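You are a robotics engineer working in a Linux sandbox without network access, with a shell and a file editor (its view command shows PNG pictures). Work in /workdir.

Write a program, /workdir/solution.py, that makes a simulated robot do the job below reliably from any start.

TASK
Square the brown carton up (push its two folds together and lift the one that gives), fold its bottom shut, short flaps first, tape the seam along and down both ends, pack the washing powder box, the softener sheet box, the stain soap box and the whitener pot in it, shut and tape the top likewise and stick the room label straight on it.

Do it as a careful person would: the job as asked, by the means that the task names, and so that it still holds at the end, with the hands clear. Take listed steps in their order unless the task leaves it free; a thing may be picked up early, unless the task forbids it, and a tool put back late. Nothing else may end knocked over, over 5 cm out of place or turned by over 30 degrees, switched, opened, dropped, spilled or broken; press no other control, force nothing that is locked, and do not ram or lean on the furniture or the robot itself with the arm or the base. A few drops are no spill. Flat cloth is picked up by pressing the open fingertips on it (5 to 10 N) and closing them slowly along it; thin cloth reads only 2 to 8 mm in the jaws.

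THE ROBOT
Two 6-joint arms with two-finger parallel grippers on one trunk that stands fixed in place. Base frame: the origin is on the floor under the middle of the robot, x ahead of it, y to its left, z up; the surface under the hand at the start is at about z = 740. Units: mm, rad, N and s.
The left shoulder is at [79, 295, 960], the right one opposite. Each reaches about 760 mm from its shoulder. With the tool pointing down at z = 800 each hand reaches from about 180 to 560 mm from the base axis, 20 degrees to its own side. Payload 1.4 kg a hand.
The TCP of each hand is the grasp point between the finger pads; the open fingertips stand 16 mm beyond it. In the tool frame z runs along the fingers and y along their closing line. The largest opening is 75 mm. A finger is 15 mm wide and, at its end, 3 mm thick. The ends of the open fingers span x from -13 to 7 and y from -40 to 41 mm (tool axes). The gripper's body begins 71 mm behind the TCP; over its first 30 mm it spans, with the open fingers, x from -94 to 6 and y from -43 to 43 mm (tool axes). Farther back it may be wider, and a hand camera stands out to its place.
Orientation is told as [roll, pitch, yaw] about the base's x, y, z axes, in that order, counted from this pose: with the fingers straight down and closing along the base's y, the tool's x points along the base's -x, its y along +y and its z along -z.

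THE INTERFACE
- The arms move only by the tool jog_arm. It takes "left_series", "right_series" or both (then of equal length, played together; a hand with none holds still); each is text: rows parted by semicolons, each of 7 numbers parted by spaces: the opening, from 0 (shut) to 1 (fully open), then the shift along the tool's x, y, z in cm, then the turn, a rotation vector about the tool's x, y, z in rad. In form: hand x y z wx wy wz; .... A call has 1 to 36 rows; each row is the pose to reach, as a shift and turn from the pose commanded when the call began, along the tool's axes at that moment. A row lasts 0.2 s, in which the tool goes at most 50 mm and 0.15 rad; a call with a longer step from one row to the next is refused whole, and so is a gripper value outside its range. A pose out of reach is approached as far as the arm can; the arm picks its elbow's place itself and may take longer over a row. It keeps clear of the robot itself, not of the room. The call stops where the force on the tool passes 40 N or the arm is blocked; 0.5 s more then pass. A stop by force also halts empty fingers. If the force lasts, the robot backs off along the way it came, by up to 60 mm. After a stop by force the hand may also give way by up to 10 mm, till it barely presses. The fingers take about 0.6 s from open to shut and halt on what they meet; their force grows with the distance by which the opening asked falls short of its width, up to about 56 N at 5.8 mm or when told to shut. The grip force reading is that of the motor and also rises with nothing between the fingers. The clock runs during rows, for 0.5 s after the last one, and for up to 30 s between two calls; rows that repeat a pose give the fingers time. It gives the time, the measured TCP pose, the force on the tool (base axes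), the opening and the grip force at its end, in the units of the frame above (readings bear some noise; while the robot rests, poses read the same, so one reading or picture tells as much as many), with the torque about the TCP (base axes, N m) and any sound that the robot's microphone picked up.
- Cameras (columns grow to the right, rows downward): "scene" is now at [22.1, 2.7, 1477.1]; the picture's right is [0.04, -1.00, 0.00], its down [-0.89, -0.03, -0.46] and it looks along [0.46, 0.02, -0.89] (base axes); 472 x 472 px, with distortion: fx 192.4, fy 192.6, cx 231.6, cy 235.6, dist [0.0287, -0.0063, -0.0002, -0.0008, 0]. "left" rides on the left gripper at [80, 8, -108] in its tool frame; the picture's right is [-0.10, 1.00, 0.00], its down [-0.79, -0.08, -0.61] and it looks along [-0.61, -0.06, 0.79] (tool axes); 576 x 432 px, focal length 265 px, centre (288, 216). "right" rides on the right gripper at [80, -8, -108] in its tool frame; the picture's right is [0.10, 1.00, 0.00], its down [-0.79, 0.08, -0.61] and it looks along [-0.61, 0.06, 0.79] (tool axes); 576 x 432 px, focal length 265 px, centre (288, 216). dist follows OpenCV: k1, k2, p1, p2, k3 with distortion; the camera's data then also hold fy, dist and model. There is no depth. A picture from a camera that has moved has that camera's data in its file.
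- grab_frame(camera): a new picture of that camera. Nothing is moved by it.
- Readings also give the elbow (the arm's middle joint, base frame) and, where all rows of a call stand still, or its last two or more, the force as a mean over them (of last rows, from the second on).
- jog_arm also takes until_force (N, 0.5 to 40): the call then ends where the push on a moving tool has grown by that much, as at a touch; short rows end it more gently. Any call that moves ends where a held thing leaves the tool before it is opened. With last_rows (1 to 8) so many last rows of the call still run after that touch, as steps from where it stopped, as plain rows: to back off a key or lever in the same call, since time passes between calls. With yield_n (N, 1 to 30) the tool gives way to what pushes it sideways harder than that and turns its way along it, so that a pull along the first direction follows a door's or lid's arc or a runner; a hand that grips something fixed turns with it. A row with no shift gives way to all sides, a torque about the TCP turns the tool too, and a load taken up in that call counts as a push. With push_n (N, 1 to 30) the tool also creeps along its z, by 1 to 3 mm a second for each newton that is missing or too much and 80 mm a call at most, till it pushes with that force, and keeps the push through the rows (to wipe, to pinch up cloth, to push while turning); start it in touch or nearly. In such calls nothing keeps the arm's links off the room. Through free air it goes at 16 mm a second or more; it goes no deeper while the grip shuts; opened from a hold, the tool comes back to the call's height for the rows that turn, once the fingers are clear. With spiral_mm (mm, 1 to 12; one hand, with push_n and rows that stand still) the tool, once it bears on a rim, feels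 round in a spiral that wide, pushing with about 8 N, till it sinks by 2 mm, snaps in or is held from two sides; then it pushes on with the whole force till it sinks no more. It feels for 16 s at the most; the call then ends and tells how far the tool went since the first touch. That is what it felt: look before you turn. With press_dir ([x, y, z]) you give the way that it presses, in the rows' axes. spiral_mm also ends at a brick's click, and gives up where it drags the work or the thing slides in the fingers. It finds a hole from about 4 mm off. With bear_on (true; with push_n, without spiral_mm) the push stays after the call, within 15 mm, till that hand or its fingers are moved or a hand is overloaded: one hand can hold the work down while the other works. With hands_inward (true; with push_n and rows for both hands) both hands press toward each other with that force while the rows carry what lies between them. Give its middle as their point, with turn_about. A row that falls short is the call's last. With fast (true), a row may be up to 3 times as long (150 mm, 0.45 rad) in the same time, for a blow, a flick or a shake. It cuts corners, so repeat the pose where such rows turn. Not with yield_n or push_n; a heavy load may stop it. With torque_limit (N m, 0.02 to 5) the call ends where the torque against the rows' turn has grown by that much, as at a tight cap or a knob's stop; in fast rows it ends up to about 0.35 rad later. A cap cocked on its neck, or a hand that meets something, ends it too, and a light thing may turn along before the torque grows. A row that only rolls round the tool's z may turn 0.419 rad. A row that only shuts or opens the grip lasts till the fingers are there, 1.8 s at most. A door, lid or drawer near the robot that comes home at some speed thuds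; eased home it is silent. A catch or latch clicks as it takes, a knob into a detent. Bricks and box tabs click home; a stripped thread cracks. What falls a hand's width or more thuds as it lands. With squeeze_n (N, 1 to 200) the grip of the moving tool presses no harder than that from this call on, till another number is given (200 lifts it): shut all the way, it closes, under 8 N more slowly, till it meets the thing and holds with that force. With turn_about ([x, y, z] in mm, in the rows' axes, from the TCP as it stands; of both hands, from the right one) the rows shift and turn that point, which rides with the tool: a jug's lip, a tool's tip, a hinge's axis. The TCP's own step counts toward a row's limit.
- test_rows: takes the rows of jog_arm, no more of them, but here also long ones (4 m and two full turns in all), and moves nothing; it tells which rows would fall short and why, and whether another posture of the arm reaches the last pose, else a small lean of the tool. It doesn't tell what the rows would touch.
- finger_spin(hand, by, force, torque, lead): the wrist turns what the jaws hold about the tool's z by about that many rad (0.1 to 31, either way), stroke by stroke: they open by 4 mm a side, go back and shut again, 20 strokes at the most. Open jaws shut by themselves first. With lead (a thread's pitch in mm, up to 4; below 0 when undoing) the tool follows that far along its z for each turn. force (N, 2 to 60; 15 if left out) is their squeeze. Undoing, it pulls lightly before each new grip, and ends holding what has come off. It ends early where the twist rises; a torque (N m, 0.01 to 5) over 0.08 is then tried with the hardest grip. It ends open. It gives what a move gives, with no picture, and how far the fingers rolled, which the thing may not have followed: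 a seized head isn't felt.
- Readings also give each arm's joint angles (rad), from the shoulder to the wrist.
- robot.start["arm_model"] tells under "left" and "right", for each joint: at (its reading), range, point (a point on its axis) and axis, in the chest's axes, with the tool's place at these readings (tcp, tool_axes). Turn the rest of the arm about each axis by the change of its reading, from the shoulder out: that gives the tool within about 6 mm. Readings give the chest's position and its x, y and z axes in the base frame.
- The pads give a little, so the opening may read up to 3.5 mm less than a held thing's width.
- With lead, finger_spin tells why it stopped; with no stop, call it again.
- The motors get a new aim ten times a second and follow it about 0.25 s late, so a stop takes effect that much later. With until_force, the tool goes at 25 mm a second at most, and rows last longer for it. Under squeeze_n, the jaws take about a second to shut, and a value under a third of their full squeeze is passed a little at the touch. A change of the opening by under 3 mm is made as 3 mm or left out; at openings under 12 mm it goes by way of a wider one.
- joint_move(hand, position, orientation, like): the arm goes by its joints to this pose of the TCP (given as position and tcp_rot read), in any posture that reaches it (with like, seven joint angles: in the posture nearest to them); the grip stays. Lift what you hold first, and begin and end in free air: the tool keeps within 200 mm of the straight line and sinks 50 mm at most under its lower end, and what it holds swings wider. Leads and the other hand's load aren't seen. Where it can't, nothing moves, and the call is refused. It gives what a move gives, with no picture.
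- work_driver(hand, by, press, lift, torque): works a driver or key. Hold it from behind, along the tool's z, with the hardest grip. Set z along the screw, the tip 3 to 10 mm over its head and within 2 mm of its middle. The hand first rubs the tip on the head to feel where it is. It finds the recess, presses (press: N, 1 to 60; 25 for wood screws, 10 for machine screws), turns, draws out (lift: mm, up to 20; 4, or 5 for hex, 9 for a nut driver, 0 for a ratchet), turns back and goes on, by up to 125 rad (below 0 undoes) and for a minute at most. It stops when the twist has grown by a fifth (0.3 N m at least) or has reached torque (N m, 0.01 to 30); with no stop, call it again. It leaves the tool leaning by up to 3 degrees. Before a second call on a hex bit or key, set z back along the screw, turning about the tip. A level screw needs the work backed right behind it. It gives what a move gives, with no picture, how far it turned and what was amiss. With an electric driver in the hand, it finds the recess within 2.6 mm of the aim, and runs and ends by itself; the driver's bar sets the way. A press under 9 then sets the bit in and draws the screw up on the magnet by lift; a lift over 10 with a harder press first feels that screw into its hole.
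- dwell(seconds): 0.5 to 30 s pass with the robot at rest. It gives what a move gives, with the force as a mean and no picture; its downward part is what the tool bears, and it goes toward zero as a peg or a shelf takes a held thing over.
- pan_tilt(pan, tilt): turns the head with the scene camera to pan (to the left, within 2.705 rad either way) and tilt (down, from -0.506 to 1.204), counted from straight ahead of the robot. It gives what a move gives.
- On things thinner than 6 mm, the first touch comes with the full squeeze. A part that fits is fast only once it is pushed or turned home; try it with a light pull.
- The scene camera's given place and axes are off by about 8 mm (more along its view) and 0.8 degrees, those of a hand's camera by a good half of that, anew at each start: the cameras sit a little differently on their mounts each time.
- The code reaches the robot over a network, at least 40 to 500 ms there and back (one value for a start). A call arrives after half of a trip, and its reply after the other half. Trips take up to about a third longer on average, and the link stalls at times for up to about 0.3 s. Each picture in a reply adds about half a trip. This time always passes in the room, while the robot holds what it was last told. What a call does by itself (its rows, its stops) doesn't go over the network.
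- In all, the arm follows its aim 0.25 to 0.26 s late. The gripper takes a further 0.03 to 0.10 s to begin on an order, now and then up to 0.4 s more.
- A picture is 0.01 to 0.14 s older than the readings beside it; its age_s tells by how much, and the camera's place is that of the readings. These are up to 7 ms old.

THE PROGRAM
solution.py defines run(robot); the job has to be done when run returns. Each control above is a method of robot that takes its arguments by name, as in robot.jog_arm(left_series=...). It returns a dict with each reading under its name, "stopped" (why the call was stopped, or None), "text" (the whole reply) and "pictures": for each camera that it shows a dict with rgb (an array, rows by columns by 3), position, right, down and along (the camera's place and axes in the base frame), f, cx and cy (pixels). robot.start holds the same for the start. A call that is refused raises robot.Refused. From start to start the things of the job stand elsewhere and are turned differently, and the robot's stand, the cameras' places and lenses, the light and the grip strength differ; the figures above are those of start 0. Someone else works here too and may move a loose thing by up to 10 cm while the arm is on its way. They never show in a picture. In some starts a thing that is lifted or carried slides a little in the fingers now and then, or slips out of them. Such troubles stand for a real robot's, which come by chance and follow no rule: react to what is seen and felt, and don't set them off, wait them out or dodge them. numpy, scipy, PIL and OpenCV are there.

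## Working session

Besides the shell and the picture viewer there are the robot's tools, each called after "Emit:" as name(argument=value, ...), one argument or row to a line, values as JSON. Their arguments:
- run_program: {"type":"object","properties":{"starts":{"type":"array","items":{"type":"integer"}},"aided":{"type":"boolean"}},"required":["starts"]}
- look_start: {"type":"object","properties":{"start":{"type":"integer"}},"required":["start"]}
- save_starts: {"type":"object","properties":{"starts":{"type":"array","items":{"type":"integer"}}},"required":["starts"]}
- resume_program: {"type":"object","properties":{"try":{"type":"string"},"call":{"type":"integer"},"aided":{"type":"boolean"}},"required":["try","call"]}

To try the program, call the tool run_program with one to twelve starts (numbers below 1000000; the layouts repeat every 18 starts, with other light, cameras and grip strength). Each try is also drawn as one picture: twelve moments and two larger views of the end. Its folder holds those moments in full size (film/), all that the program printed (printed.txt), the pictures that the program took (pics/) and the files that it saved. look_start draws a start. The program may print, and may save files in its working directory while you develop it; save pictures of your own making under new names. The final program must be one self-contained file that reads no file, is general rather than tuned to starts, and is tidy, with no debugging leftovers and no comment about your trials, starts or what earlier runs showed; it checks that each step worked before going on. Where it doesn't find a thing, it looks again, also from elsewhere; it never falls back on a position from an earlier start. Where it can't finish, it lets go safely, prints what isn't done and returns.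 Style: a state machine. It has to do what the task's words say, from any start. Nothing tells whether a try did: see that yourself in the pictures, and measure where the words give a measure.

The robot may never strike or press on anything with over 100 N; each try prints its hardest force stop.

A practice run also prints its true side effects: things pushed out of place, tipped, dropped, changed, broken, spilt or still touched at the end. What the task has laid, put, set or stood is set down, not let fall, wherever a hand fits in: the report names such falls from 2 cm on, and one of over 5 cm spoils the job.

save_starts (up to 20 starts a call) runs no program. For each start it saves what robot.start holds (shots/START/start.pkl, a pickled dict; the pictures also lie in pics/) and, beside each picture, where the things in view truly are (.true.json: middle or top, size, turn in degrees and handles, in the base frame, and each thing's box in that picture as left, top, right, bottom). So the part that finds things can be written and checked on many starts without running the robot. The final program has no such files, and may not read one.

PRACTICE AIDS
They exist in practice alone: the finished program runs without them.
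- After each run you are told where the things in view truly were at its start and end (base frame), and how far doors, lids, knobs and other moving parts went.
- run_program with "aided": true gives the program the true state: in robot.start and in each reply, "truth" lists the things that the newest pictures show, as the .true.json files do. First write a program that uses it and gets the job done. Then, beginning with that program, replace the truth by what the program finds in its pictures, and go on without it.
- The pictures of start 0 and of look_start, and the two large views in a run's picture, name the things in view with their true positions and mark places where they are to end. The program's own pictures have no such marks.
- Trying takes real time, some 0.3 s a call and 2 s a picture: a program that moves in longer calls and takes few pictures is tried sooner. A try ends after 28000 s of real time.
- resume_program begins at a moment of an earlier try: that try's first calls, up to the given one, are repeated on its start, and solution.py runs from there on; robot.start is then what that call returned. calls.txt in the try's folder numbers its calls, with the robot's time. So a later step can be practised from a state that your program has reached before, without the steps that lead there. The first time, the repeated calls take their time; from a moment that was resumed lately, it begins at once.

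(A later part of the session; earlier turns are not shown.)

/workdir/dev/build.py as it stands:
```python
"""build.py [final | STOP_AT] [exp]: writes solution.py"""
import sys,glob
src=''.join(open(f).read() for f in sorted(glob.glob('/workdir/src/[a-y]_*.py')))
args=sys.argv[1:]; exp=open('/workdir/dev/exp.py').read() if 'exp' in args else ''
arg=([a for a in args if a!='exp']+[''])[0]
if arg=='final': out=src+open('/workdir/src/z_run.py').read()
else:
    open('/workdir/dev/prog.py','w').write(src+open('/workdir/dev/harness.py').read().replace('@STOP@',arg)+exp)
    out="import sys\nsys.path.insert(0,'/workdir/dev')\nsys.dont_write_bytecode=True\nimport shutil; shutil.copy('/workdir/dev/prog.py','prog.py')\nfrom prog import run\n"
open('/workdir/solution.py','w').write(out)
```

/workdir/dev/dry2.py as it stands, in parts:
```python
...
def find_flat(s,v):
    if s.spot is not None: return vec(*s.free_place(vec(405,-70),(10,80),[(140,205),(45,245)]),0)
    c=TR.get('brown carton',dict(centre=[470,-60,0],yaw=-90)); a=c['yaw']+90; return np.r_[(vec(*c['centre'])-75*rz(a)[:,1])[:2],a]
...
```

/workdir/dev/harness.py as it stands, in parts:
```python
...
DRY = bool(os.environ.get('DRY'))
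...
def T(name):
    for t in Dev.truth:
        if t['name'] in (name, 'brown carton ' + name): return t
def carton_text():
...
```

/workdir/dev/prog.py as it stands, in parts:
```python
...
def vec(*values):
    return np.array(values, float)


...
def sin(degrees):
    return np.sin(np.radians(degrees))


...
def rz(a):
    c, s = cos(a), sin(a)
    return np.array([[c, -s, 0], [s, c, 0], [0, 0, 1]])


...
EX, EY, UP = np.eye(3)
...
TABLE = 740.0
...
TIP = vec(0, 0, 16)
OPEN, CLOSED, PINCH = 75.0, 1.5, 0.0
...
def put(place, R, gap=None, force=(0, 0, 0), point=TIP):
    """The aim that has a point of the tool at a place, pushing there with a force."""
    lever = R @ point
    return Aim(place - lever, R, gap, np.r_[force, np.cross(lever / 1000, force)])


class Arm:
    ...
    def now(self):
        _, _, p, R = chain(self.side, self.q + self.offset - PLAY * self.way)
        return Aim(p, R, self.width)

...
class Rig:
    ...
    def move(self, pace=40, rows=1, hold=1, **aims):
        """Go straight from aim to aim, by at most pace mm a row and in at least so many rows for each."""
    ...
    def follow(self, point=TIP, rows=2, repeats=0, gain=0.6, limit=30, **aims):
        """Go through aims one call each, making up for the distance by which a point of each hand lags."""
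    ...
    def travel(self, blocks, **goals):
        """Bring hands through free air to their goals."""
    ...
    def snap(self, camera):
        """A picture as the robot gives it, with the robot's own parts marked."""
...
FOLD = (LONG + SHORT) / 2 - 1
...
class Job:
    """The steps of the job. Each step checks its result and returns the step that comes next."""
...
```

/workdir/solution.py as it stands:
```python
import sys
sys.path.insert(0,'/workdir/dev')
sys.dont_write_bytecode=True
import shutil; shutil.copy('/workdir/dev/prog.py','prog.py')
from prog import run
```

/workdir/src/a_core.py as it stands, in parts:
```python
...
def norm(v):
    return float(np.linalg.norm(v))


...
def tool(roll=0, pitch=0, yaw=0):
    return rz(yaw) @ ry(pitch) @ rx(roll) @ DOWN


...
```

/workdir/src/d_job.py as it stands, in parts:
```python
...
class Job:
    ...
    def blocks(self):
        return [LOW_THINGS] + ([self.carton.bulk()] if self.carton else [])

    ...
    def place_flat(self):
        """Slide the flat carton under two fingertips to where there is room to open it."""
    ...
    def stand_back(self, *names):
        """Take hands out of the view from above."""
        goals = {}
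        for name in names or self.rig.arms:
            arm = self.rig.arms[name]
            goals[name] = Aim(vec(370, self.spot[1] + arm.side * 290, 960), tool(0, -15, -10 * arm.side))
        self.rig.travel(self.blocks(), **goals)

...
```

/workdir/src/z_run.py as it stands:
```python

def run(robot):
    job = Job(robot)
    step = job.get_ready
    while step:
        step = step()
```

Emit:
run_program(
  starts=[0,12,4],
  aided=true,
)

```text
start 0: the program ran to its end; ended at 148 s after 65 calls; force stops 0; side effects: kit carton is still touched; kit carton back is still touched; kit carton left is still touched; picture: runs/079_start0/film.png
truly, at the start (base frame, mm): brown carton middle [308.0, -19.0, 742.0], turned -90.0 degrees; washing powder box middle [401.0, 391.0, 760.0], turned 145.0 degrees; brown carton inside top [266.0, -19.0, 818.0], turned -90.0 degrees; softener sheet box middle [352.0, 321.0, 757.0], turned 145.0 degrees; stain soap box middle [335.0, 222.0, 757.0], turned 145.0 degrees; whitener pot middle [264.0, 271.0, 764.0], turned 145.0 degrees; room label middle [550.0, -365.0, 815.0], turned -108.0 degrees; brown carton left bottom flap middle [226.0, 17.0, 748.0], turned to 0.0 degrees (shut 90.0, open 0.0); brown carton left wall middle [308.0, 16.0, 748.0], turned to 2.0 degrees (shut 90.0, open 0.0); brown carton front bottom flap middle [222.0, -18.0, 742.0], turned to 0.0 degrees (shut 90.0, open 0.0); brown carton left top flap middle [391.0, 16.0, 748.0], turned to 0.0 degrees (shut 90.0, open 0.0); brown carton front top flap middle [395.0, -19.0, 742.0], turned to 0.0 degrees (shut 90.0, open 0.0); brown carton back bottom flap middle [221.0, -168.0, 751.0], turned to 0.0 degrees (shut 90.0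, open 0.0); brown carton back wall middle [307.0, -169.0, 751.0], turned to 178.0 degrees (shut 90.0, open 0.0); goods tray middle [350.0, 319.0, 746.0], turned 145.0 degrees; brown carton back top flap middle [394.0, -169.0, 751.0], turned to 0.0 degrees (shut 90.0, open 0.0)
truly, at the end (base frame, mm): washing powder box middle [401.0, 391.0, 760.0], turned 145.0 degrees; brown carton inside top [379.0, -28.0, 920.0], turned -95.0 degrees; softener sheet box middle [352.0, 321.0, 757.0], turned 145.0 degrees; stain soap box middle [335.0, 222.0, 757.0], turned 145.0 degrees; whitener pot middle [264.0, 271.0, 764.0], turned 145.0 degrees; room label middle [550.0, -365.0, 815.0], turned -108.0 degrees; brown carton left wall middle [426.0, 31.0, 872.0], turned to 2.0 degrees (shut 90.0, open 0.0); brown carton left bottom flap middle [344.0, 38.0, 872.0], turned to 0.0 degrees (shut 90.0, open 0.0); brown carton left top flap middle [509.0, 24.0, 872.0], turned to 0.0 degrees (shut 90.0, open 0.0); brown carton front bottom flap middle [338.0, 9.0, 851.0], turned to -0.0 degrees (shut 90.0, open 0.0); brown carton front top flap middle [510.0, -5.0, 851.0], turned to 0.0 degrees (shut 90.0, open 0.0); brown carton back wall middle [413.0, -136.0, 793.0], turned to 178.0 degrees (shut 90.0, open 0.0); brown carton back bottom flap middle [327.0, -129.0, 793.0], turned to 0.0 degrees (shut 90.0, open 0.0); brown carton back top flap middle [499.0, -143.0, 793.0], turned to 0.0 degrees (shut 90.0, open 0.0); red tape gun middle [302.0, -385.0, 769.0], turned -17.0 degrees; label feeder middle [575.0, -373.0, 777.0], turned -108.0 degrees
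truly, parts that move: brown carton left bottom flap turns from 90 (shut) to 0 (open) degrees: 0 at the start, 0 to 0 on the way, 0 at the end; brown carton left wall turns from 90 (shut) to 0 (open) degrees: 2 at the start, 2 to 2 on the way, 2 at the end; brown carton front bottom flap turns from 90 (shut) to 0 (open) degrees: 0 at the start, 0 to 0 on the way, -0 at the end; brown carton left top flap turns from 90 (shut) to 0 (open) degrees: 0 at the start, 0 to 0 on the way, 0 at the end; brown carton front top flap turns from 90 (shut) to 0 (open) degrees: 0 at the start, 0 to 0 on the way, 0 at the end; brown carton back bottom flap turns from 90 (shut) to 0 (open) degrees: 0 at the start, 0 to 0 on the way, 0 at the end; brown carton back wall turns from 90 (shut) to 0 (open) degrees: 178 at the start, 178 to 178 on the way, 178 at the end; brown carton back top flap turns from 90 (shut) to 0 (open) degrees: 0 at the start, 0 to 0 on the way, 0 at the end
TROUBLE 65 open_carton a finger slipped over its fold B(414,-139,790) L(426,31,862) 
get_ready@0 calibrate@6 place_flat@41 open_carton@50 end@65 clock 148 real 160 B(414,-139,790) L(426,31,862)

start 12: the program ran to its end; ended at 233 s after 120 calls; force stops 0; side effects: kit carton right is still touched; kit carton left is still touched; kit carton left bottom is still touched; kit carton right bottom is still touched; picture: runs/079_start12/film.png
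truly, at the start (base frame, mm): brown carton middle [335.0, 14.0, 742.0], turned -97.0 degrees; washing powder box middle [558.0, 283.0, 760.0], turned 77.0 degrees; brown carton inside top [293.0, 19.0, 818.0], turned -97.0 degrees; softener sheet box middle [475.0, 302.0, 757.0], turned 77.0 degrees; stain soap box middle [377.0, 280.0, 757.0], turned 77.0 degrees; whitener pot middle [396.0, 364.0, 764.0], turned 77.0 degrees; room label middle [576.0, -403.0, 815.0], turned -82.0 degrees; brown carton back wall middle [316.0, -135.0, 751.0], turned to 178.0 degrees (shut 90.0, open 0.0); brown carton back top flap middle [402.0, -146.0, 751.0], turned to 0.0 degrees (shut 90.0, open 0.0); brown carton back bottom flap middle [230.0, -124.0, 751.0], turned to 0.0 degrees (shut 90.0, open 0.0); brown carton left wall middle [339.0, 48.0, 748.0], turned to 2.0 degrees (shut 90.0, open 0.0); brown carton front top flap middle [420.0, 3.0, 742.0], turned to 0.0 degrees (shut 90.0, open 0.0); brown carton front bottom flap middle [249.0, 24.0, 742.0], turned to 0.0 degrees (shut 90.0, open 0.0); brown carton left top flap middle [421.0, 38.0, 748.0], turned to 0.0 degrees (shut 90.0, open 0.0); brown carton left bottom flap middle [257.0, 59.0, 748.0], turned to 0.0 degrees (shut 90.0, open 0.0); red tape gun middle [341.0, -372.0, 769.0], turned -3.0 degrees
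truly, at the end (base frame, mm): brown carton middle [384.0, 38.0, 864.0], turned -179.0 degrees; washing powder box middle [558.0, 283.0, 760.0], turned 77.0 degrees; softener sheet box middle [475.0, 302.0, 757.0], turned 77.0 degrees; stain soap box middle [377.0, 280.0, 757.0], turned 77.0 degrees; room label middle [576.0, -403.0, 815.0], turned -82.0 degrees; brown carton left bottom flap middle [473.0, -38.0, 883.0], turned to 131.7 degrees (shut 90.0, open 0.0); brown carton right bottom flap middle [298.0, -40.0, 876.0], turned to 148.2 degrees (shut 90.0, open 0.0); brown carton right wall middle [278.0, -42.0, 864.0], turned to 92.7 degrees (shut 90.0, open 0.0); brown carton left wall middle [501.0, -36.0, 864.0], turned to 92.7 degrees (shut 90.0, open 0.0); brown carton right top flap middle [278.0, -42.0, 782.0], turned to 1.1 degrees (shut 90.0, open 0.0); brown carton back wall middle [395.0, -116.0, 864.0], turned to 87.3 degrees (shut 90.0, open 0.0); brown carton back bottom flap middle [395.0, -116.0, 950.0], turned to 0.0 degrees (shut 90.0, open 0.0); brown carton left top flap middle [501.0, -36.0, 782.0], turned to 0.0 degrees (shut 90.0, open 0.0); brown carton front bottom flap middle [384.0, 39.0, 950.0], turned to -1.5 degrees (shut 90.0, open 0.0); brown carton front top flap middle [384.0, 37.0, 778.0], turned to 0.6 degrees (shut 90.0, open 0.0); brown carton back top flap middle [395.0, -116.0, 778.0], turned to 0.3 degrees (shut 90.0, open 0.0)
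truly, parts that move: brown carton back wall turns from 90 (shut) to 0 (open) degrees: 178 at the start, 45 to 178 on the way, 87.3 at the end; brown carton back top flap turns from 90 (shut) to 0 (open) degrees: 0 at the start, 0 to 0.3 on the way, 0.3 at the end; brown carton back bottom flap turns from 90 (shut) to 0 (open) degrees: 0 at the start, 0 to 0 on the way, 0 at the end; brown carton left wall turns from 90 (shut) to 0 (open) degrees: 2 at the start, 2 to 135 on the way, 92.7 at the end; brown carton front top flap turns from 90 (shut) to 0 (open) degrees: 0 at the start, 0 to 4.2 on the way, 0.6 at the end; brown carton front bottom flap turns from 90 (shut) to 0 (open) degrees: 0 at the start, -11.4 to 0 on the way, -1.5 at the end; brown carton left top flap turns from 90 (shut) to 0 (open) degrees: 0 at the start, 0 to 0 on the way, 0 at the end; brown carton left bottom flap turns from 90 (shut) to 0 (open) degrees: 0 at the start, -17.8 to 131.7 on the way, 131.7 at the end
TROUBLE 120 fold_short_flaps the arm was stopped: stopped in row 2 (left hand): the arm was blocked (hand on something outside); the commanded pose is now the measured one mid(389,-39,864) y-179 t90 lBf=131 lw=92 rBf=148
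get_ready@0 calibrate@5 place_flat@39 open_carton@47 stand_up@76 square_up@83 fold_short_flaps@92 end@120 clock 233 real 347 mid(389,-39,864) y-179 t90 lBf=131 lw=92 rBf=148

start 4: the program ran to its end; ended at 149 s after 73 calls; force stops 0; side effects: kit carton is still touched; kit carton back is still touched; picture: runs/079_start4/film.png
truly, at the start (base frame, mm): brown carton middle [338.0, -48.0, 742.0], turned -110.0 degrees; washing powder box middle [328.0, 229.0, 760.0], turned 9.0 degrees; brown carton inside top [299.0, -34.0, 818.0], turned -110.0 degrees; softener sheet box middle [315.0, 313.0, 757.0], turned 9.0 degrees; stain soap box middle [259.0, 397.0, 757.0], turned 9.0 degrees; whitener pot middle [344.0, 410.0, 764.0], turned 9.0 degrees; room label middle [580.0, -457.0, 815.0], turned -79.0 degrees; brown carton left wall middle [350.0, -15.0, 748.0], turned to 2.0 degrees (shut 90.0, open 0.0); brown carton back wall middle [287.0, -189.0, 751.0], turned to 178.0 degrees (shut 90.0, open 0.0); brown carton front bottom flap middle [257.0, -19.0, 742.0], turned to 0.0 degrees (shut 90.0, open 0.0); brown carton left bottom flap middle [273.0, 13.0, 748.0], turned to 0.0 degrees (shut 90.0, open 0.0); brown carton front top flap middle [419.0, -78.0, 742.0], turned to 0.0 degrees (shut 90.0, open 0.0); brown carton left top flap middle [428.0, -43.0, 748.0], turned to 0.0 degrees (shut 90.0, open 0.0); brown carton back bottom flap middle [206.0, -160.0, 751.0], turned to 0.0 degrees (shut 90.0, open 0.0); brown carton back top flap middle [368.0, -219.0, 751.0], turned to 0.0 degrees (shut 90.0, open 0.0); goods tray middle [315.0, 316.0, 746.0], turned 9.0 degrees
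truly, at the end (base frame, mm): brown carton middle [412.0, -6.0, 746.0], turned -92.0 degrees; washing powder box middle [328.0, 229.0, 760.0], turned 9.0 degrees; brown carton inside top [369.0, -7.0, 823.0], turned -92.0 degrees; softener sheet box middle [315.0, 313.0, 757.0], turned 9.0 degrees; stain soap box middle [259.0, 397.0, 757.0], turned 9.0 degrees; whitener pot middle [344.0, 410.0, 764.0], turned 9.0 degrees; room label middle [580.0, -457.0, 815.0], turned -79.0 degrees; brown carton left wall middle [413.0, 29.0, 754.0], turned to 2.0 degrees (shut 90.0, open 0.0); brown carton right wall middle [405.0, -191.0, 742.0], turned to 2.0 degrees (shut 90.0, open 0.0); brown carton left top flap middle [496.0, 26.0, 755.0], turned to 0.0 degrees (shut 90.0, open 0.0); brown carton left bottom flap middle [331.0, 32.0, 754.0], turned to 0.0 degrees (shut 90.0, open 0.0); brown carton right bottom flap middle [322.0, -187.0, 742.0], turned to 0.4 degrees (shut 90.0, open 0.0); brown carton back wall middle [406.0, -156.0, 750.0], turned to 178.0 degrees (shut 90.0, open 0.0); brown carton front top flap middle [498.0, -9.0, 747.0], turned to 0.0 degrees (shut 90.0, open 0.0); brown carton front bottom flap middle [326.0, -2.0, 746.0], turned to 0.0 degrees (shut 90.0, open 0.0); brown carton back bottom flap middle [320.0, -152.0, 750.0], turned to 0.0 degrees (shut 90.0, open 0.0)
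truly, parts that move: brown carton left wall turns from 90 (shut) to 0 (open) degrees: 2 at the start, 2 to 2 on the way, 2 at the end; brown carton back wall turns from 90 (shut) to 0 (open) degrees: 178 at the start, 178 to 178 on the way, 178 at the end; brown carton front bottom flap turns from 90 (shut) to 0 (open) degrees: 0 at the start, 0 to 0 on the way, 0 at the end; brown carton left bottom flap turns from 90 (shut) to 0 (open) degrees: 0 at the start, 0 to 0 on the way, 0 at the end; brown carton front top flap turns from 90 (shut) to 0 (open) degrees: 0 at the start, 0 to 0 on the way, 0 at the end; brown carton left top flap turns from 90 (shut) to 0 (open) degrees: 0 at the start, 0 to 0 on the way, 0 at the end; brown carton back bottom flap turns from 90 (shut) to 0 (open) degrees: 0 at the start, 0 to 0 on the way, 0 at the end; brown carton back top flap turns from 90 (shut) to 0 (open) degrees: 0 at the start, 0 to 0.5 on the way, 0.4 at the end
TROUBLE 73 open_carton the fold did not give mid(409,-81,748) y-92 t2 
get_ready@0 calibrate@5 place_flat@40 open_carton@49 end@73 clock 149 real 173 mid(409,-81,748) y-92 t2
```

```bash
cd /workdir; for s in 0 4; do echo "--- $s"; sed -n '/== .* open_carton/,$p' runs/079_start$s/log.txt | sed -n 4,21p | cut -c1-170; done; echo --- 12;  sed -n '/== .* open_carton/,$p' runs/079_start12/log.txt | sed -n '4,$p' | cut -c1-190
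```

```text
--- 0
53 open_cart:1019 l[407,94,747] e[-8,6,-3] r2 w39 F10 r[415,-286,735] e[-3,-1,-5] r1 w2 F4 B(409,-161,751) L(408,24,748) 
54 open_cart:1021 r[412,-284,738] e[-5,1,-6] r1 w2 F4 B(409,-161,751) L(408,24,748) 
55 open_cart:1021 r[415,-283,742] e[-6,3,-6] r1 w2 F4 B(409,-161,751) L(408,24,748) 
56 open_cart:1022 r[416,-263,741] e[-1,0,-2] r1 w2 F5 B(409,-149,750) L(409,36,750) 
57 open_cart:1024 l[412,92,749] e[-4,5,-1] r1 w40 F7 r[415,-261,737] e[-2,0,1] r1 w1 F8 B(410,-148,750) L(411,37,754) 
58 open_cart:1024 l[412,91,750] e[-3,5,0] r1 w40 F11 r[415,-260,737] e[-2,0,2] r1 w1 F13 B(410,-148,750) L(411,37,754) 
59 open_cart:1024 l[411,90,756] e[-4,5,-8] r1 w41 F12 r[415,-259,738] e[-2,0,2] r1 w1 F16 B(409,-149,751) L(411,36,758) 
60 open_cart:1024 l[411,88,772] e[-5,6,-6] r1 w41 F16 r[415,-258,737] e[-2,0,2] r1 w0 F19 B(409,-149,756) L(411,35,771) 
61 open_cart:1024 l[410,86,774] e[-5,6,-6] r1 w41 F24 r[414,-256,737] e[-3,0,2] r1 w0 F26 B(409,-149,756) L(411,35,771) 
62 open_cart:1027 l[410,85,775] e[-5,6,-6] r2 w42 F27 r[414,-255,738] e[-3,0,2] r1 w0 F29 B(409,-149,757) L(411,35,773) 
63 open_cart:1027 l[410,84,779] e[-5,6,-4] r1 w42 F30 r[414,-254,738] e[-3,0,3] r1 w0 F31 B(409,-149,758) L(411,35,775) 
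64 open_cart:1027 l[411,82,781] e[-5,5,-3] r1 w42 F33 r[414,-254,737] e[-3,0,2] r2 w0 F34 B(410,-149,758) L(411,35,776) 
65 open_cart:1028 l[427,37,847] e[12,-38,47] r12 w41 F11 r[412,-236,737] e[-5,19,2] r4 w1 F16 B(414,-139,790) L(426,31,862) 
TROUBLE a finger slipped over its fold
--- 4
52 open_cart:1019 l[401,103,748] e[-4,5,-2] r1 w40 F9 r[397,-278,738] e[-4,-2,-2] r1 w2 F7 mid(405,-82,746) y-91 t0 
53 open_cart:1021 r[397,-276,741] e[-5,0,-6] r1 w2 F4 mid(405,-82,746) y-91 t0 
54 open_cart:1021 r[398,-276,744] e[-6,0,-7] r1 w2 F5 mid(405,-82,746) y-91 t0 
55 open_cart:1022 r[399,-260,743] e[-3,-7,-2] r1 w2 F7 mid(405,-75,746) y-91 t0 
56 open_cart:1024 l[403,101,750] e[-3,5,0] r1 w41 F7 r[399,-259,743] e[-3,-7,5] r1 w1 F8 mid(405,-75,746) y-91 t0 
57 open_cart:1024 l[403,100,750] e[-3,5,0] r1 w41 F11 r[399,-258,743] e[-3,-7,5] r1 w1 F13 mid(405,-75,746) y-91 t0 
58 open_cart:1024 l[401,100,756] e[-4,6,-8] r1 w41 F13 r[400,-256,740] e[-2,-6,2] r1 w1 F14 mid(405,-75,747) y-91 t1 
59 open_cart:1024 l[401,98,770] e[-4,7,-8] r2 w41 F16 r[400,-255,739] e[-1,-6,1] r0 w1 F21 mid(405,-75,753) y-91 t4 
60 open_cart:1024 l[402,95,772] e[-3,6,-8] r1 w42 F23 r[400,-253,739] e[-2,-6,1] r0 w0 F27 mid(405,-75,754) y-91 t4 
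61 open_cart:1027 l[406,93,775] e[0,5,-6] r1 w42 F26 r[400,-252,739] e[-2,-7,1] r0 w0 F31 mid(407,-76,755) y-91 t4 
62 open_cart:1027 l[407,92,777] e[1,5,-6] r0 w42 F30 r[401,-252,739] e[-1,-7,1] r0 w0 F33 mid(407,-76,756) y-92 t5 
63 open_cart:1027 l[410,89,782] e[4,3,-3] r1 w43 F33 r[401,-251,739] e[-1,-7,1] r0 w0 F37 mid(409,-77,758) y-92 t5 
64 open_cart:1028 l[412,88,804] e[7,4,4] r2 w42 F25 r[399,-250,738] e[-3,-5,0] r1 w0 F28 mid(411,-77,770) y-93 t9 
65 open_cart:1029 l[413,91,816] e[7,7,2] r1 w41 F16 r[399,-252,738] e[-3,-4,0] r1 w0 F16 mid(411,-77,776) y-93 t11 
66 open_cart:1031 l[408,92,819] e[3,8,-8] r0 w41 F14 r[399,-254,739] e[-2,4,-1] r1 w1 F11 mid(409,-77,778) y-92 t11 
67 open_cart:1031 l[407,90,836] e[2,14,-8] r2 w41 F12 r[399,-256,738] e[-2,2,-2] r1 w1 F6 mid(408,-79,787) y-92 t14 
68 open_cart:1031 l[402,81,863] e[-2,24,-14] r5 w41 F10 r[399,-260,738] e[-3,-2,-2] r1 w1 F7 mid(404,-85,801) y-91 t19 
69 open_cart:1031 l[402,66,891] e[-1,33,-15] r7 w41 F11 r[399,-263,738] e[-3,-5,-2] r1 w0 F8 mid(404,-94,815) y-91 t23 
--- 12
50 open_cart:1019 l[404,132,749] e[-4,5,-1] r1 w40 F10 r[393,-249,740] e[-5,-2,0] r1 w1 F8 mid(409,-48,746) y-92 t0 
51 open_cart:1021 r[397,-246,745] e[-1,0,-4] r1 w1 F5 mid(409,-48,746) y-92 t0 
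52 open_cart:1021 r[395,-247,746] e[-4,0,-5] r1 w1 F4 mid(409,-48,746) y-92 t0 
53 open_cart:1022 r[400,-230,747] e[1,-6,0] r0 w1 F10 mid(410,-38,746) y-92 t0 
54 open_cart:1024 l[406,131,751] e[-2,5,1] r1 w40 F9 r[400,-229,745] e[1,-7,5] r0 w1 F13 mid(411,-39,746) y-92 t0 
55 open_cart:1024 l[406,130,751] e[-2,5,1] r1 w40 F12 r[400,-227,745] e[1,-6,5] r0 w0 F16 mid(411,-39,746) y-92 t0 
56 open_cart:1024 l[404,129,757] e[-4,5,-7] r1 w41 F13 r[401,-226,742] e[2,-6,2] r0 w0 F16 mid(411,-38,747) y-92 t1 
57 open_cart:1024 l[403,127,771] e[-4,6,-7] r2 w41 F17 r[402,-225,740] e[3,-6,1] r0 w0 F19 mid(411,-38,753) y-91 t4 
58 open_cart:1024 l[405,124,773] e[-3,6,-7] r1 w42 F24 r[402,-222,741] e[3,-5,1] r1 w0 F26 mid(412,-38,754) y-91 t4 
59 open_cart:1027 l[405,123,774] e[-3,6,-8] r1 w42 F28 r[402,-221,741] e[3,-5,1] r1 w0 F29 mid(412,-38,754) y-92 t4 
60 open_cart:1027 l[407,122,778] e[-1,5,-5] r0 w42 F30 r[403,-220,741] e[3,-4,1] r1 w0 F33 mid(412,-39,756) y-92 t6 lw=6
61 open_cart:1027 l[407,120,781] e[0,5,-3] r0 w42 F32 r[402,-219,741] e[3,-4,1] r1 w0 F36 mid(413,-39,758) y-92 t7 lw=7
62 open_cart:1028 l[409,116,807] e[1,2,7] r1 w41 F25 r[402,-218,741] e[2,-3,1] r1 w0 F27 mid(414,-41,771) y-92 t14 lw=14
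63 open_cart:1029 l[409,117,815] e[1,4,1] r1 w41 F15 r[401,-222,740] e[2,-3,1] r0 w0 F18 mid(414,-42,775) y-92 t17 lw=16
64 open_cart:1031 l[408,117,820] e[0,5,-7] r1 w40 F13 r[401,-225,740] e[2,4,0] r0 w0 F11 mid(414,-42,778) y-92 t18 lw=18
65 open_cart:1031 l[405,113,837] e[-2,8,-7] r2 w40 F10 r[401,-226,740] e[2,2,0] r0 w0 F8 mid(412,-45,787) y-92 t23 lw=22
66 open_cart:1031 l[404,99,869] e[-2,12,-8] r3 w40 F8 r[401,-226,741] e[2,2,1] r0 w0 F7 mid(411,-53,803) y-91 t32 lw=32
67 open_cart:1031 l[403,74,903] e[-2,12,-3] r2 w40 F8 r[401,-227,741] e[3,2,1] r0 w0 F7 mid(410,-66,820) y-91 t44 lw=44
68 open_cart:1036 l[403,38,935] e[0,9,6] r1 w40 F8 r[401,-228,741] e[2,1,1] r1 w0 F7 mid(410,-84,836) y-92 t56 lw=56
69 open_cart:1037 l[403,9,953] e[1,7,11] r1 w40 F7 r[401,-229,741] e[2,-1,1] r1 w0 F7 mid(410,-98,845) y-92 t65 lw=66
70 open_cart:1038 l[407,-4,955] e[5,6,10] r2 w40 F12 r[393,-236,759] e[-6,-13,-7] r4 w1 F6 mid(408,-111,853) y-95 t66 lw=73
71 open_cart:1044 l[410,48,958] e[7,6,7] r2 w40 F9 r[401,-173,765] e[0,-21,-1] r5 w1 F6 mid(414,-51,858) y-95 t69 lw=78
72 open_cart:1044 l[413,86,968] e[10,0,13] r3 w40 F8 r[401,-99,760] e[-1,-15,-6] r4 w1 F5 mid(416,3,861) y-97 t79 lw=87
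73 open_cart:1044 l[409,49,973] e[7,-5,18] r4 w40 F8 r[400,-93,760] e[-2,-6,-4] r2 w1 F1 mid(414,-14,864) y83 t91 lw=98
74 open_cart:1044 l[406,16,972] e[5,-10,20] r5 w40 F8 r[402,-94,760] e[0,-4,-2] r1 w1 F3 mid(412,-31,863) y83 t100 lw=108
75 open_cart:1047 l[407,10,968] e[-2,-13,14] r4 w39 F10 mid(411,-35,863) y83 t102 lw=110
76 open_cart:1048 r[403,-193,891] e[3,-2,-1] r1 w1 F4 mid(411,-36,851) y83 t102 lw=101
== 76 stand_up clock 153
  # 77 ['taken']
   fit see_carto:1063 [  6.  -12.6  -5.3   4.7] 50 / 66 mid(411,-36,851) y83 t102 lw=101
   seen [410.  -35.  851.2] yaw -6.7 corner 101.7 [0, 0, 0, 0]
79 stand_up:1077 r[249,-15,979] e[-1,-1,-5] r1 w61 F3 mid(411,-36,851) y83 t102 lw=101
80 stand_up:1078 r[318,-23,953] e[-1,-1,-3] r1 w61 F6 mid(411,-36,851) y83 t102 lw=101
81 stand_up:1079 r[324,-17,978] e[5,5,22] r4 w3 F5 mid(413,-34,851) y83 t102 lBf=-17 lw=102
82 stand_up:1083 l[410,228,990] e[1,5,-3] r2 w40 F5 mid(413,-34,851) y83 t102 lBf=-17 lw=102
83 stand_up:1092 r[476,42,987] e[3,-3,-3] r1 w3 F14 mid(370,-31,894) y-158 t85 lBf=-10 lw=68
== 83 square_up clock 176
  # 84 ['taken']
   fit see_carto:1063 [-7.2  2.6  1.7  9. ] 24 / 72 mid(370,-31,894) y-158 t85 lBf=-10 lw=68
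   seen [372.8 -32.4 898. ] yaw 1.7 corner 69.0 [0, 0, 0, 0]
85 square_up:1107 l[356,-39,1060] e[0,0,-1] r0 w2 F8 mid(370,-31,894) y-158 t85 lBf=-10 lw=68
86 square_up:1108 l[356,-39,985] e[-1,0,-6] r1 w2 F10 mid(371,-31,894) y-158 t85 lBf=-10 lw=68
87 square_up:1110 l[336,69,995] e[-7,-20,4] r5 w1 F9 r[438,-104,979] e[10,4,-11] r1 w3 F12 mid(359,-57,884) y133 t87 fBf=-11 lBf=-7 lw=135
88 square_up:1112 dwell  mid(359,-57,884) y133 t87 fBf=-11 lBf=-7 lw=135
89 square_up:1114 l[322,-11,989] e[0,1,-2] r0 w2 F9 r[491,-5,993] e[4,2,4] r2 w3 F1 mid(382,-37,890) y-180 t86 lBf=-12 lw=90
90 square_up:1116 l[317,169,1065] e[2,3,4] r2 w2 F6 mid(383,-37,890) y-180 t87 lBf=-12 lw=90
91 square_up:1118 r[504,-9,958] e[-5,1,4] r2 w3 F10 mid(394,-42,867) y-178 t87 ftf=2 lw=89
  # 92 ['taken']
   fit see_carto:1063 [-9.2  1.7  4.2 -0.3] 51 / 96 mid(395,-42,867) y-178 t87 lw=88
   seen [390.8 -33.3 863. ] yaw 4.2 corner 89.7 [0, 0, 0, 0]
== 92 fold_short_flaps clock 197
    plan fold_shor:1143 ['left'] spare -8
93 fold_shor:1143 l[213,-17,950] e[-2,0,-2] r0 w75 F7 mid(395,-42,867) y-178 t87 lw=88
94 fold_shor:1147 l[242,-14,947] e[0,1,0] r0 w75 F7 r[505,-8,958] e[-3,2,4] r1 w3 F8 mid(395,-42,867) y-178 t87 lw=88
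95 fold_shor:1147 l[256,-15,948] e[-2,-1,0] r0 w75 F9 r[505,-7,958] e[-6,4,6] r1 w3 F2 mid(396,-42,867) y-178 t87 lw=89 rBf=8
96 fold_shor:1147 l[267,-14,947] e[-3,-2,1] r1 w75 F11 r[509,-7,958] e[-3,7,7] r2 w3 F7 mid(402,-41,867) y-178 t88 lw=89 rBf=15
97 fold_shor:1147 l[280,-12,941] e[-1,-2,0] r1 w75 F10 r[509,-11,957] e[-3,5,8] r3 w3 F13 mid(403,-40,864) y-180 t89 lw=91 rBf=30
98 fold_shor:1147 l[292,-12,932] e[1,-3,2] r1 w75 F9 r[509,-10,956] e[-2,5,9] r3 w3 F5 mid(403,-40,864) y-180 t89 lw=91 rBf=48
99 fold_shor:1147 l[300,-13,917] e[6,-4,3] r2 w75 F8 r[510,-11,956] e[-1,4,10] r3 w3 F9 mid(403,-40,864) y-180 t90 lw=91 rBf=67
100 fold_shor:1147 l[302,-13,900] e[9,-6,1] r2 w75 F5 r[510,-11,956] e[0,3,10] r3 w3 F13 mid(403,-40,864) y-180 t90 ftf=2 lw=91 rBf=89
101 fold_shor:1147 l[296,-12,879] e[7,-6,-3] r2 w75 F7 r[511,-13,956] e[2,1,11] r3 w3 F7 mid(403,-39,864) y-180 t90 ftf=3 lw=91 rBf=114
102 fold_shor:1147 l[284,-12,863] e[1,-6,-4] r2 w75 F5 r[512,-13,956] e[4,-1,12] r3 w3 F11 mid(402,-39,864) y180 t90 ftf=3 lw=91 rBf=136
103 fold_shor:1147 l[287,-8,867] e[1,-3,-3] r1 w55 F2 r[509,-6,956] e[4,4,12] r3 w3 F11 mid(399,-34,864) y-179 t90 ftf=4 lw=89 rBf=138
104 fold_shor:1147 l[294,-7,874] e[7,0,1] r1 w40 F1 r[505,-5,956] e[0,7,14] r3 w3 F9 mid(395,-33,864) y-179 t90 ftf=3 lw=89 rBf=131
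105 fold_shor:1147 l[287,-11,873] e[5,-1,1] r1 w28 F5 r[502,-8,956] e[-5,8,15] r3 w3 F12 mid(393,-36,864) y-179 t90 lw=90 rBf=146
106 fold_shor:1147 l[288,-12,874] e[6,-2,3] r1 w28 F5 r[503,-9,955] e[-8,8,15] r3 w3 F13 mid(393,-37,864) y-179 t90 lw=90 rBf=146
107 fold_shor:1149 dwell  mid(393,-37,864) y-179 t90 lw=90 rBf=146
108 fold_shor:1150 r[507,-10,961] e[-1,0,6] r1 w30 F7 mid(392,-38,864) y-178 t90 lBf=-4 lw=90 rBf=146
109 fold_shor:1151 r[532,-50,968] e[-4,2,-2] r1 w14 F2 mid(392,-38,864) y-178 t90 lBf=-4 lw=90 rBf=146
110 fold_shor:1158 r[524,-55,964] e[5,-2,-7] r0 w14 F12 l[284,-15,874] e[2,-5,3] r1 w28 F4 mid(389,-40,864) y-178 t90 lw=89 rBf=146
111 fold_shor:1158 r[500,-56,967] e[0,-2,-7] r1 w13 F13 l[283,-11,872] e[2,-3,3] r1 w28 F9 mid(387,-38,866) y-180 t90 lBf=11 lw=88 rBf=146
112 fold_shor:1158 r[486,-56,963] e[-1,-2,-10] r2 w13 F14 l[283,-10,873] e[2,-3,4] r1 w28 F7 mid(386,-38,867) y-180 t90 lBf=20 lw=87 rBf=146
113 fold_shor:1158 r[480,-57,960] e[4,-2,-8] r1 w13 F14 l[283,-10,873] e[3,-3,5] r1 w28 F8 mid(386,-38,867) y-180 t90 lBf=24 lw=86 rBf=146
114 fold_shor:1158 r[475,-53,953] e[12,2,-2] r2 w13 F8 l[284,-8,873] e[4,-1,7] r1 w28 F6 mid(385,-36,865) y-179 t90 lBf=32 lw=85 rBf=147
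115 fold_shor:1158 r[477,-56,950] e[13,1,12] r3 w45 F6 l[279,-7,872] e[1,1,7] r1 w28 F6 mid(382,-37,864) y179 t90 lBf=45 lw=85 rBf=148
116 fold_shor:1158 r[481,-54,942] e[7,2,27] r4 w74 F11 l[277,-8,872] e[-3,2,8] r1 w28 F9 mid(379,-38,864) y179 t90 fBf=-5 lBf=66 lw=85 rBf=149
  # 117 ['right hand out of reach, approached as far as the arm can: row 2 (row 2: the arm would meet the other arm; short by 4.0 mm and 0.0 rad)']
117 fold_shor:1158 r[485,-59,896] e[7,-1,11] r2 w75 F8 l[276,-8,871] e[-7,3,8] r1 w27 F9 mid(381,-39,864) y178 t90 fBf=-5 lBf=125 lw=87 rBf=149
  # 118 ['right hand out of reach, approached as far as the arm can: row 1 (row 1: the arm would meet the other arm; short by 17.0 mm and 0.052 rad)']
118 fold_shor:1158 r[487,-60,893] e[3,-4,22] r2 w75 F8 l[276,-9,871] e[-10,4,8] r1 w27 F8 mid(381,-39,864) y178 t90 fBf=-5 lBf=128 lw=87 rBf=149
  # 119 ['right hand out of reach, approached as far as the arm can: row 2 (row 2: the arm would meet the other arm; short by 7.0 mm and 0.035 rad)']
119 fold_shor:1158 r[484,-60,889] e[-3,-7,25] r2 w55 F8 l[280,-9,869] e[-10,4,6] r1 w28 F11 mid(385,-39,864) y180 t90 lBf=129 lw=91 rBf=148
  # 120 ['stopped in row 2 (left hand): the arm was blocked (hand on something outside); the commanded pose is now the measured one']
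120 fold_shor:1158 r[486,-59,890] e[0,0,0] r0 w40 F2 l[282,-11,869] e[0,0,0] r0 w28 F2 mid(389,-39,864) y-179 t90 lBf=131 lw=92 rBf=148
TROUBLE the arm was stopped: stopped in row 2 (left hand): the arm was blocked (hand on something outside); the commanded pose is now the measured one
```

```bash
cd /workdir
cat > dev/exp.py <<'E'
def theta():
    for n in ('left wall','right wall','back wall'):
        t=T(n)
        if t and 'now' in t: return t['now'] if n!='back wall' else 180-t['now']
def open_carton(self):
    rig=self.rig
    def variant(lgap,ltilt,rtilt=5,turn=0):
        Y=rz(self.flat[2]); side=Y[:,1]; pad=vec(0,-lgap/2-3,16); high=(6+lgap)*sin(ltilt)
        at=lambda y,z: vec(*self.flat[:2],TABLE)+y*side+z*UP
        L=lambda out,h,f=(0,0,0): put(at(FOLD+out-h**2/740,h+high),Y@tool(-ltilt),lgap,f,pad)
        Rr=lambda out,h,f=(0,0,0),d=0: put(at(-FOLD-3-out,h),Y@tool(rtilt+d),CLOSED,f)
        rig.travel(self.blocks(),left=L(20,80),right=Rr(25,80))
        rig.move(left=L(10,22),right=Rr(16,22))
        rig.move(rows=3,left=L(4,0,-3*UP),right=Rr(12,0,-3*UP))
        fl=self.left.now().at(pad)[2]-TABLE-high; fr=self.right.now().at(TIP)[2]-TABLE
        o=[]
        rig.follow(right=[Rr(12,fr+9)],repeats=1)
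        rig.move(rows=4,right=Rr(-12,fr+7,side))
        lout=(self.left.now().at(pad)-at(FOLD,0))@side; rout=(at(-FOLD-3,0)-self.right.now().at(TIP))@side
        for k,(push,h) in enumerate(((4,0),(7,0),(8,14),(9,28),(12,30),(15,30),(18,30),(21,30),(24,30),(27,30),(30,30))):
            try: rig.move(rows=2,left=L(lout-1-.3*push,fl+h,push*(UP*(h-15)/370-side)),right=Rr(rout-1-.3*push,fr+2,push*(side-0.1*UP),max(0,k-3)*turn))
            except Trouble as t: o.append('stop'); break
            sp=norm(self.left.now().at(pad)-self.right.now().at(TIP))
            if not DRY and ((theta() or 0)>5 or sp<345): break
        print('gap',lgap,'tilt',ltilt,rtilt,turn,'w %.1f floor %.1f %.1f'%(self.left.width,fl,fr),'-> %d N h %d theta %.1f span %d'%(push,h,theta() or 0,sp),'left z %.0f'%(self.left.now().at(pad)[2]-TABLE),carton_text())
        rig.move(rows=3,left=L(lout,fl+22,-8*side),right=Rr(rout-2,fr+3,8*side))
        rig.move(rows=3,left=L(lout,fl+6,-4*side),right=Rr(rout,fr+3,4*side))
        rig.move(rows=3,left=L(lout+25,fl+12),right=Rr(rout+25,fr+12))
        rig.move(rows=2,left=L(lout+25,80),right=Rr(rout+25,80)); self.stand_back(); self.flat=self.find_flat(rig.snap('scene')); self.place_flat()
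    variant(CLOSED,45)
    variant(6,30)
    variant(CLOSED,58)
    variant(CLOSED,45,5,3)
    variant(9,30)
Job.open_carton=open_carton
E
python dev/build.py exp && timeout 300 python dev/dry2.py 0 2>&1 | cut -c1-150 | tail -8
```

```text
gap 1.5 tilt 45 5 0 w 1.5 floor -0.0 -0.0 -> 30 N h 30 theta 0.0 span 343 left z 35  
gap 6 tilt 30 5 0 w 6.0 floor -0.0 -0.0 -> 30 N h 30 theta 0.0 span 343 left z 36  
gap 1.5 tilt 58 5 0 w 1.5 floor -0.0 -0.0 -> 30 N h 30 theta 0.0 span 343 left z 36  
gap 1.5 tilt 45 5 3 w 1.5 floor -0.0 0.0 -> 30 N h 30 theta 0.0 span 343 left z 35  
gap 9 tilt 30 5 0 w 9.0 floor 0.0 -0.0 -> 30 N h 30 theta 0.0 span 343 left z 38  
get_ready@0 calibrate@6 place_flat@40 open_carton@49 end@159 clock 298 real 3  
```

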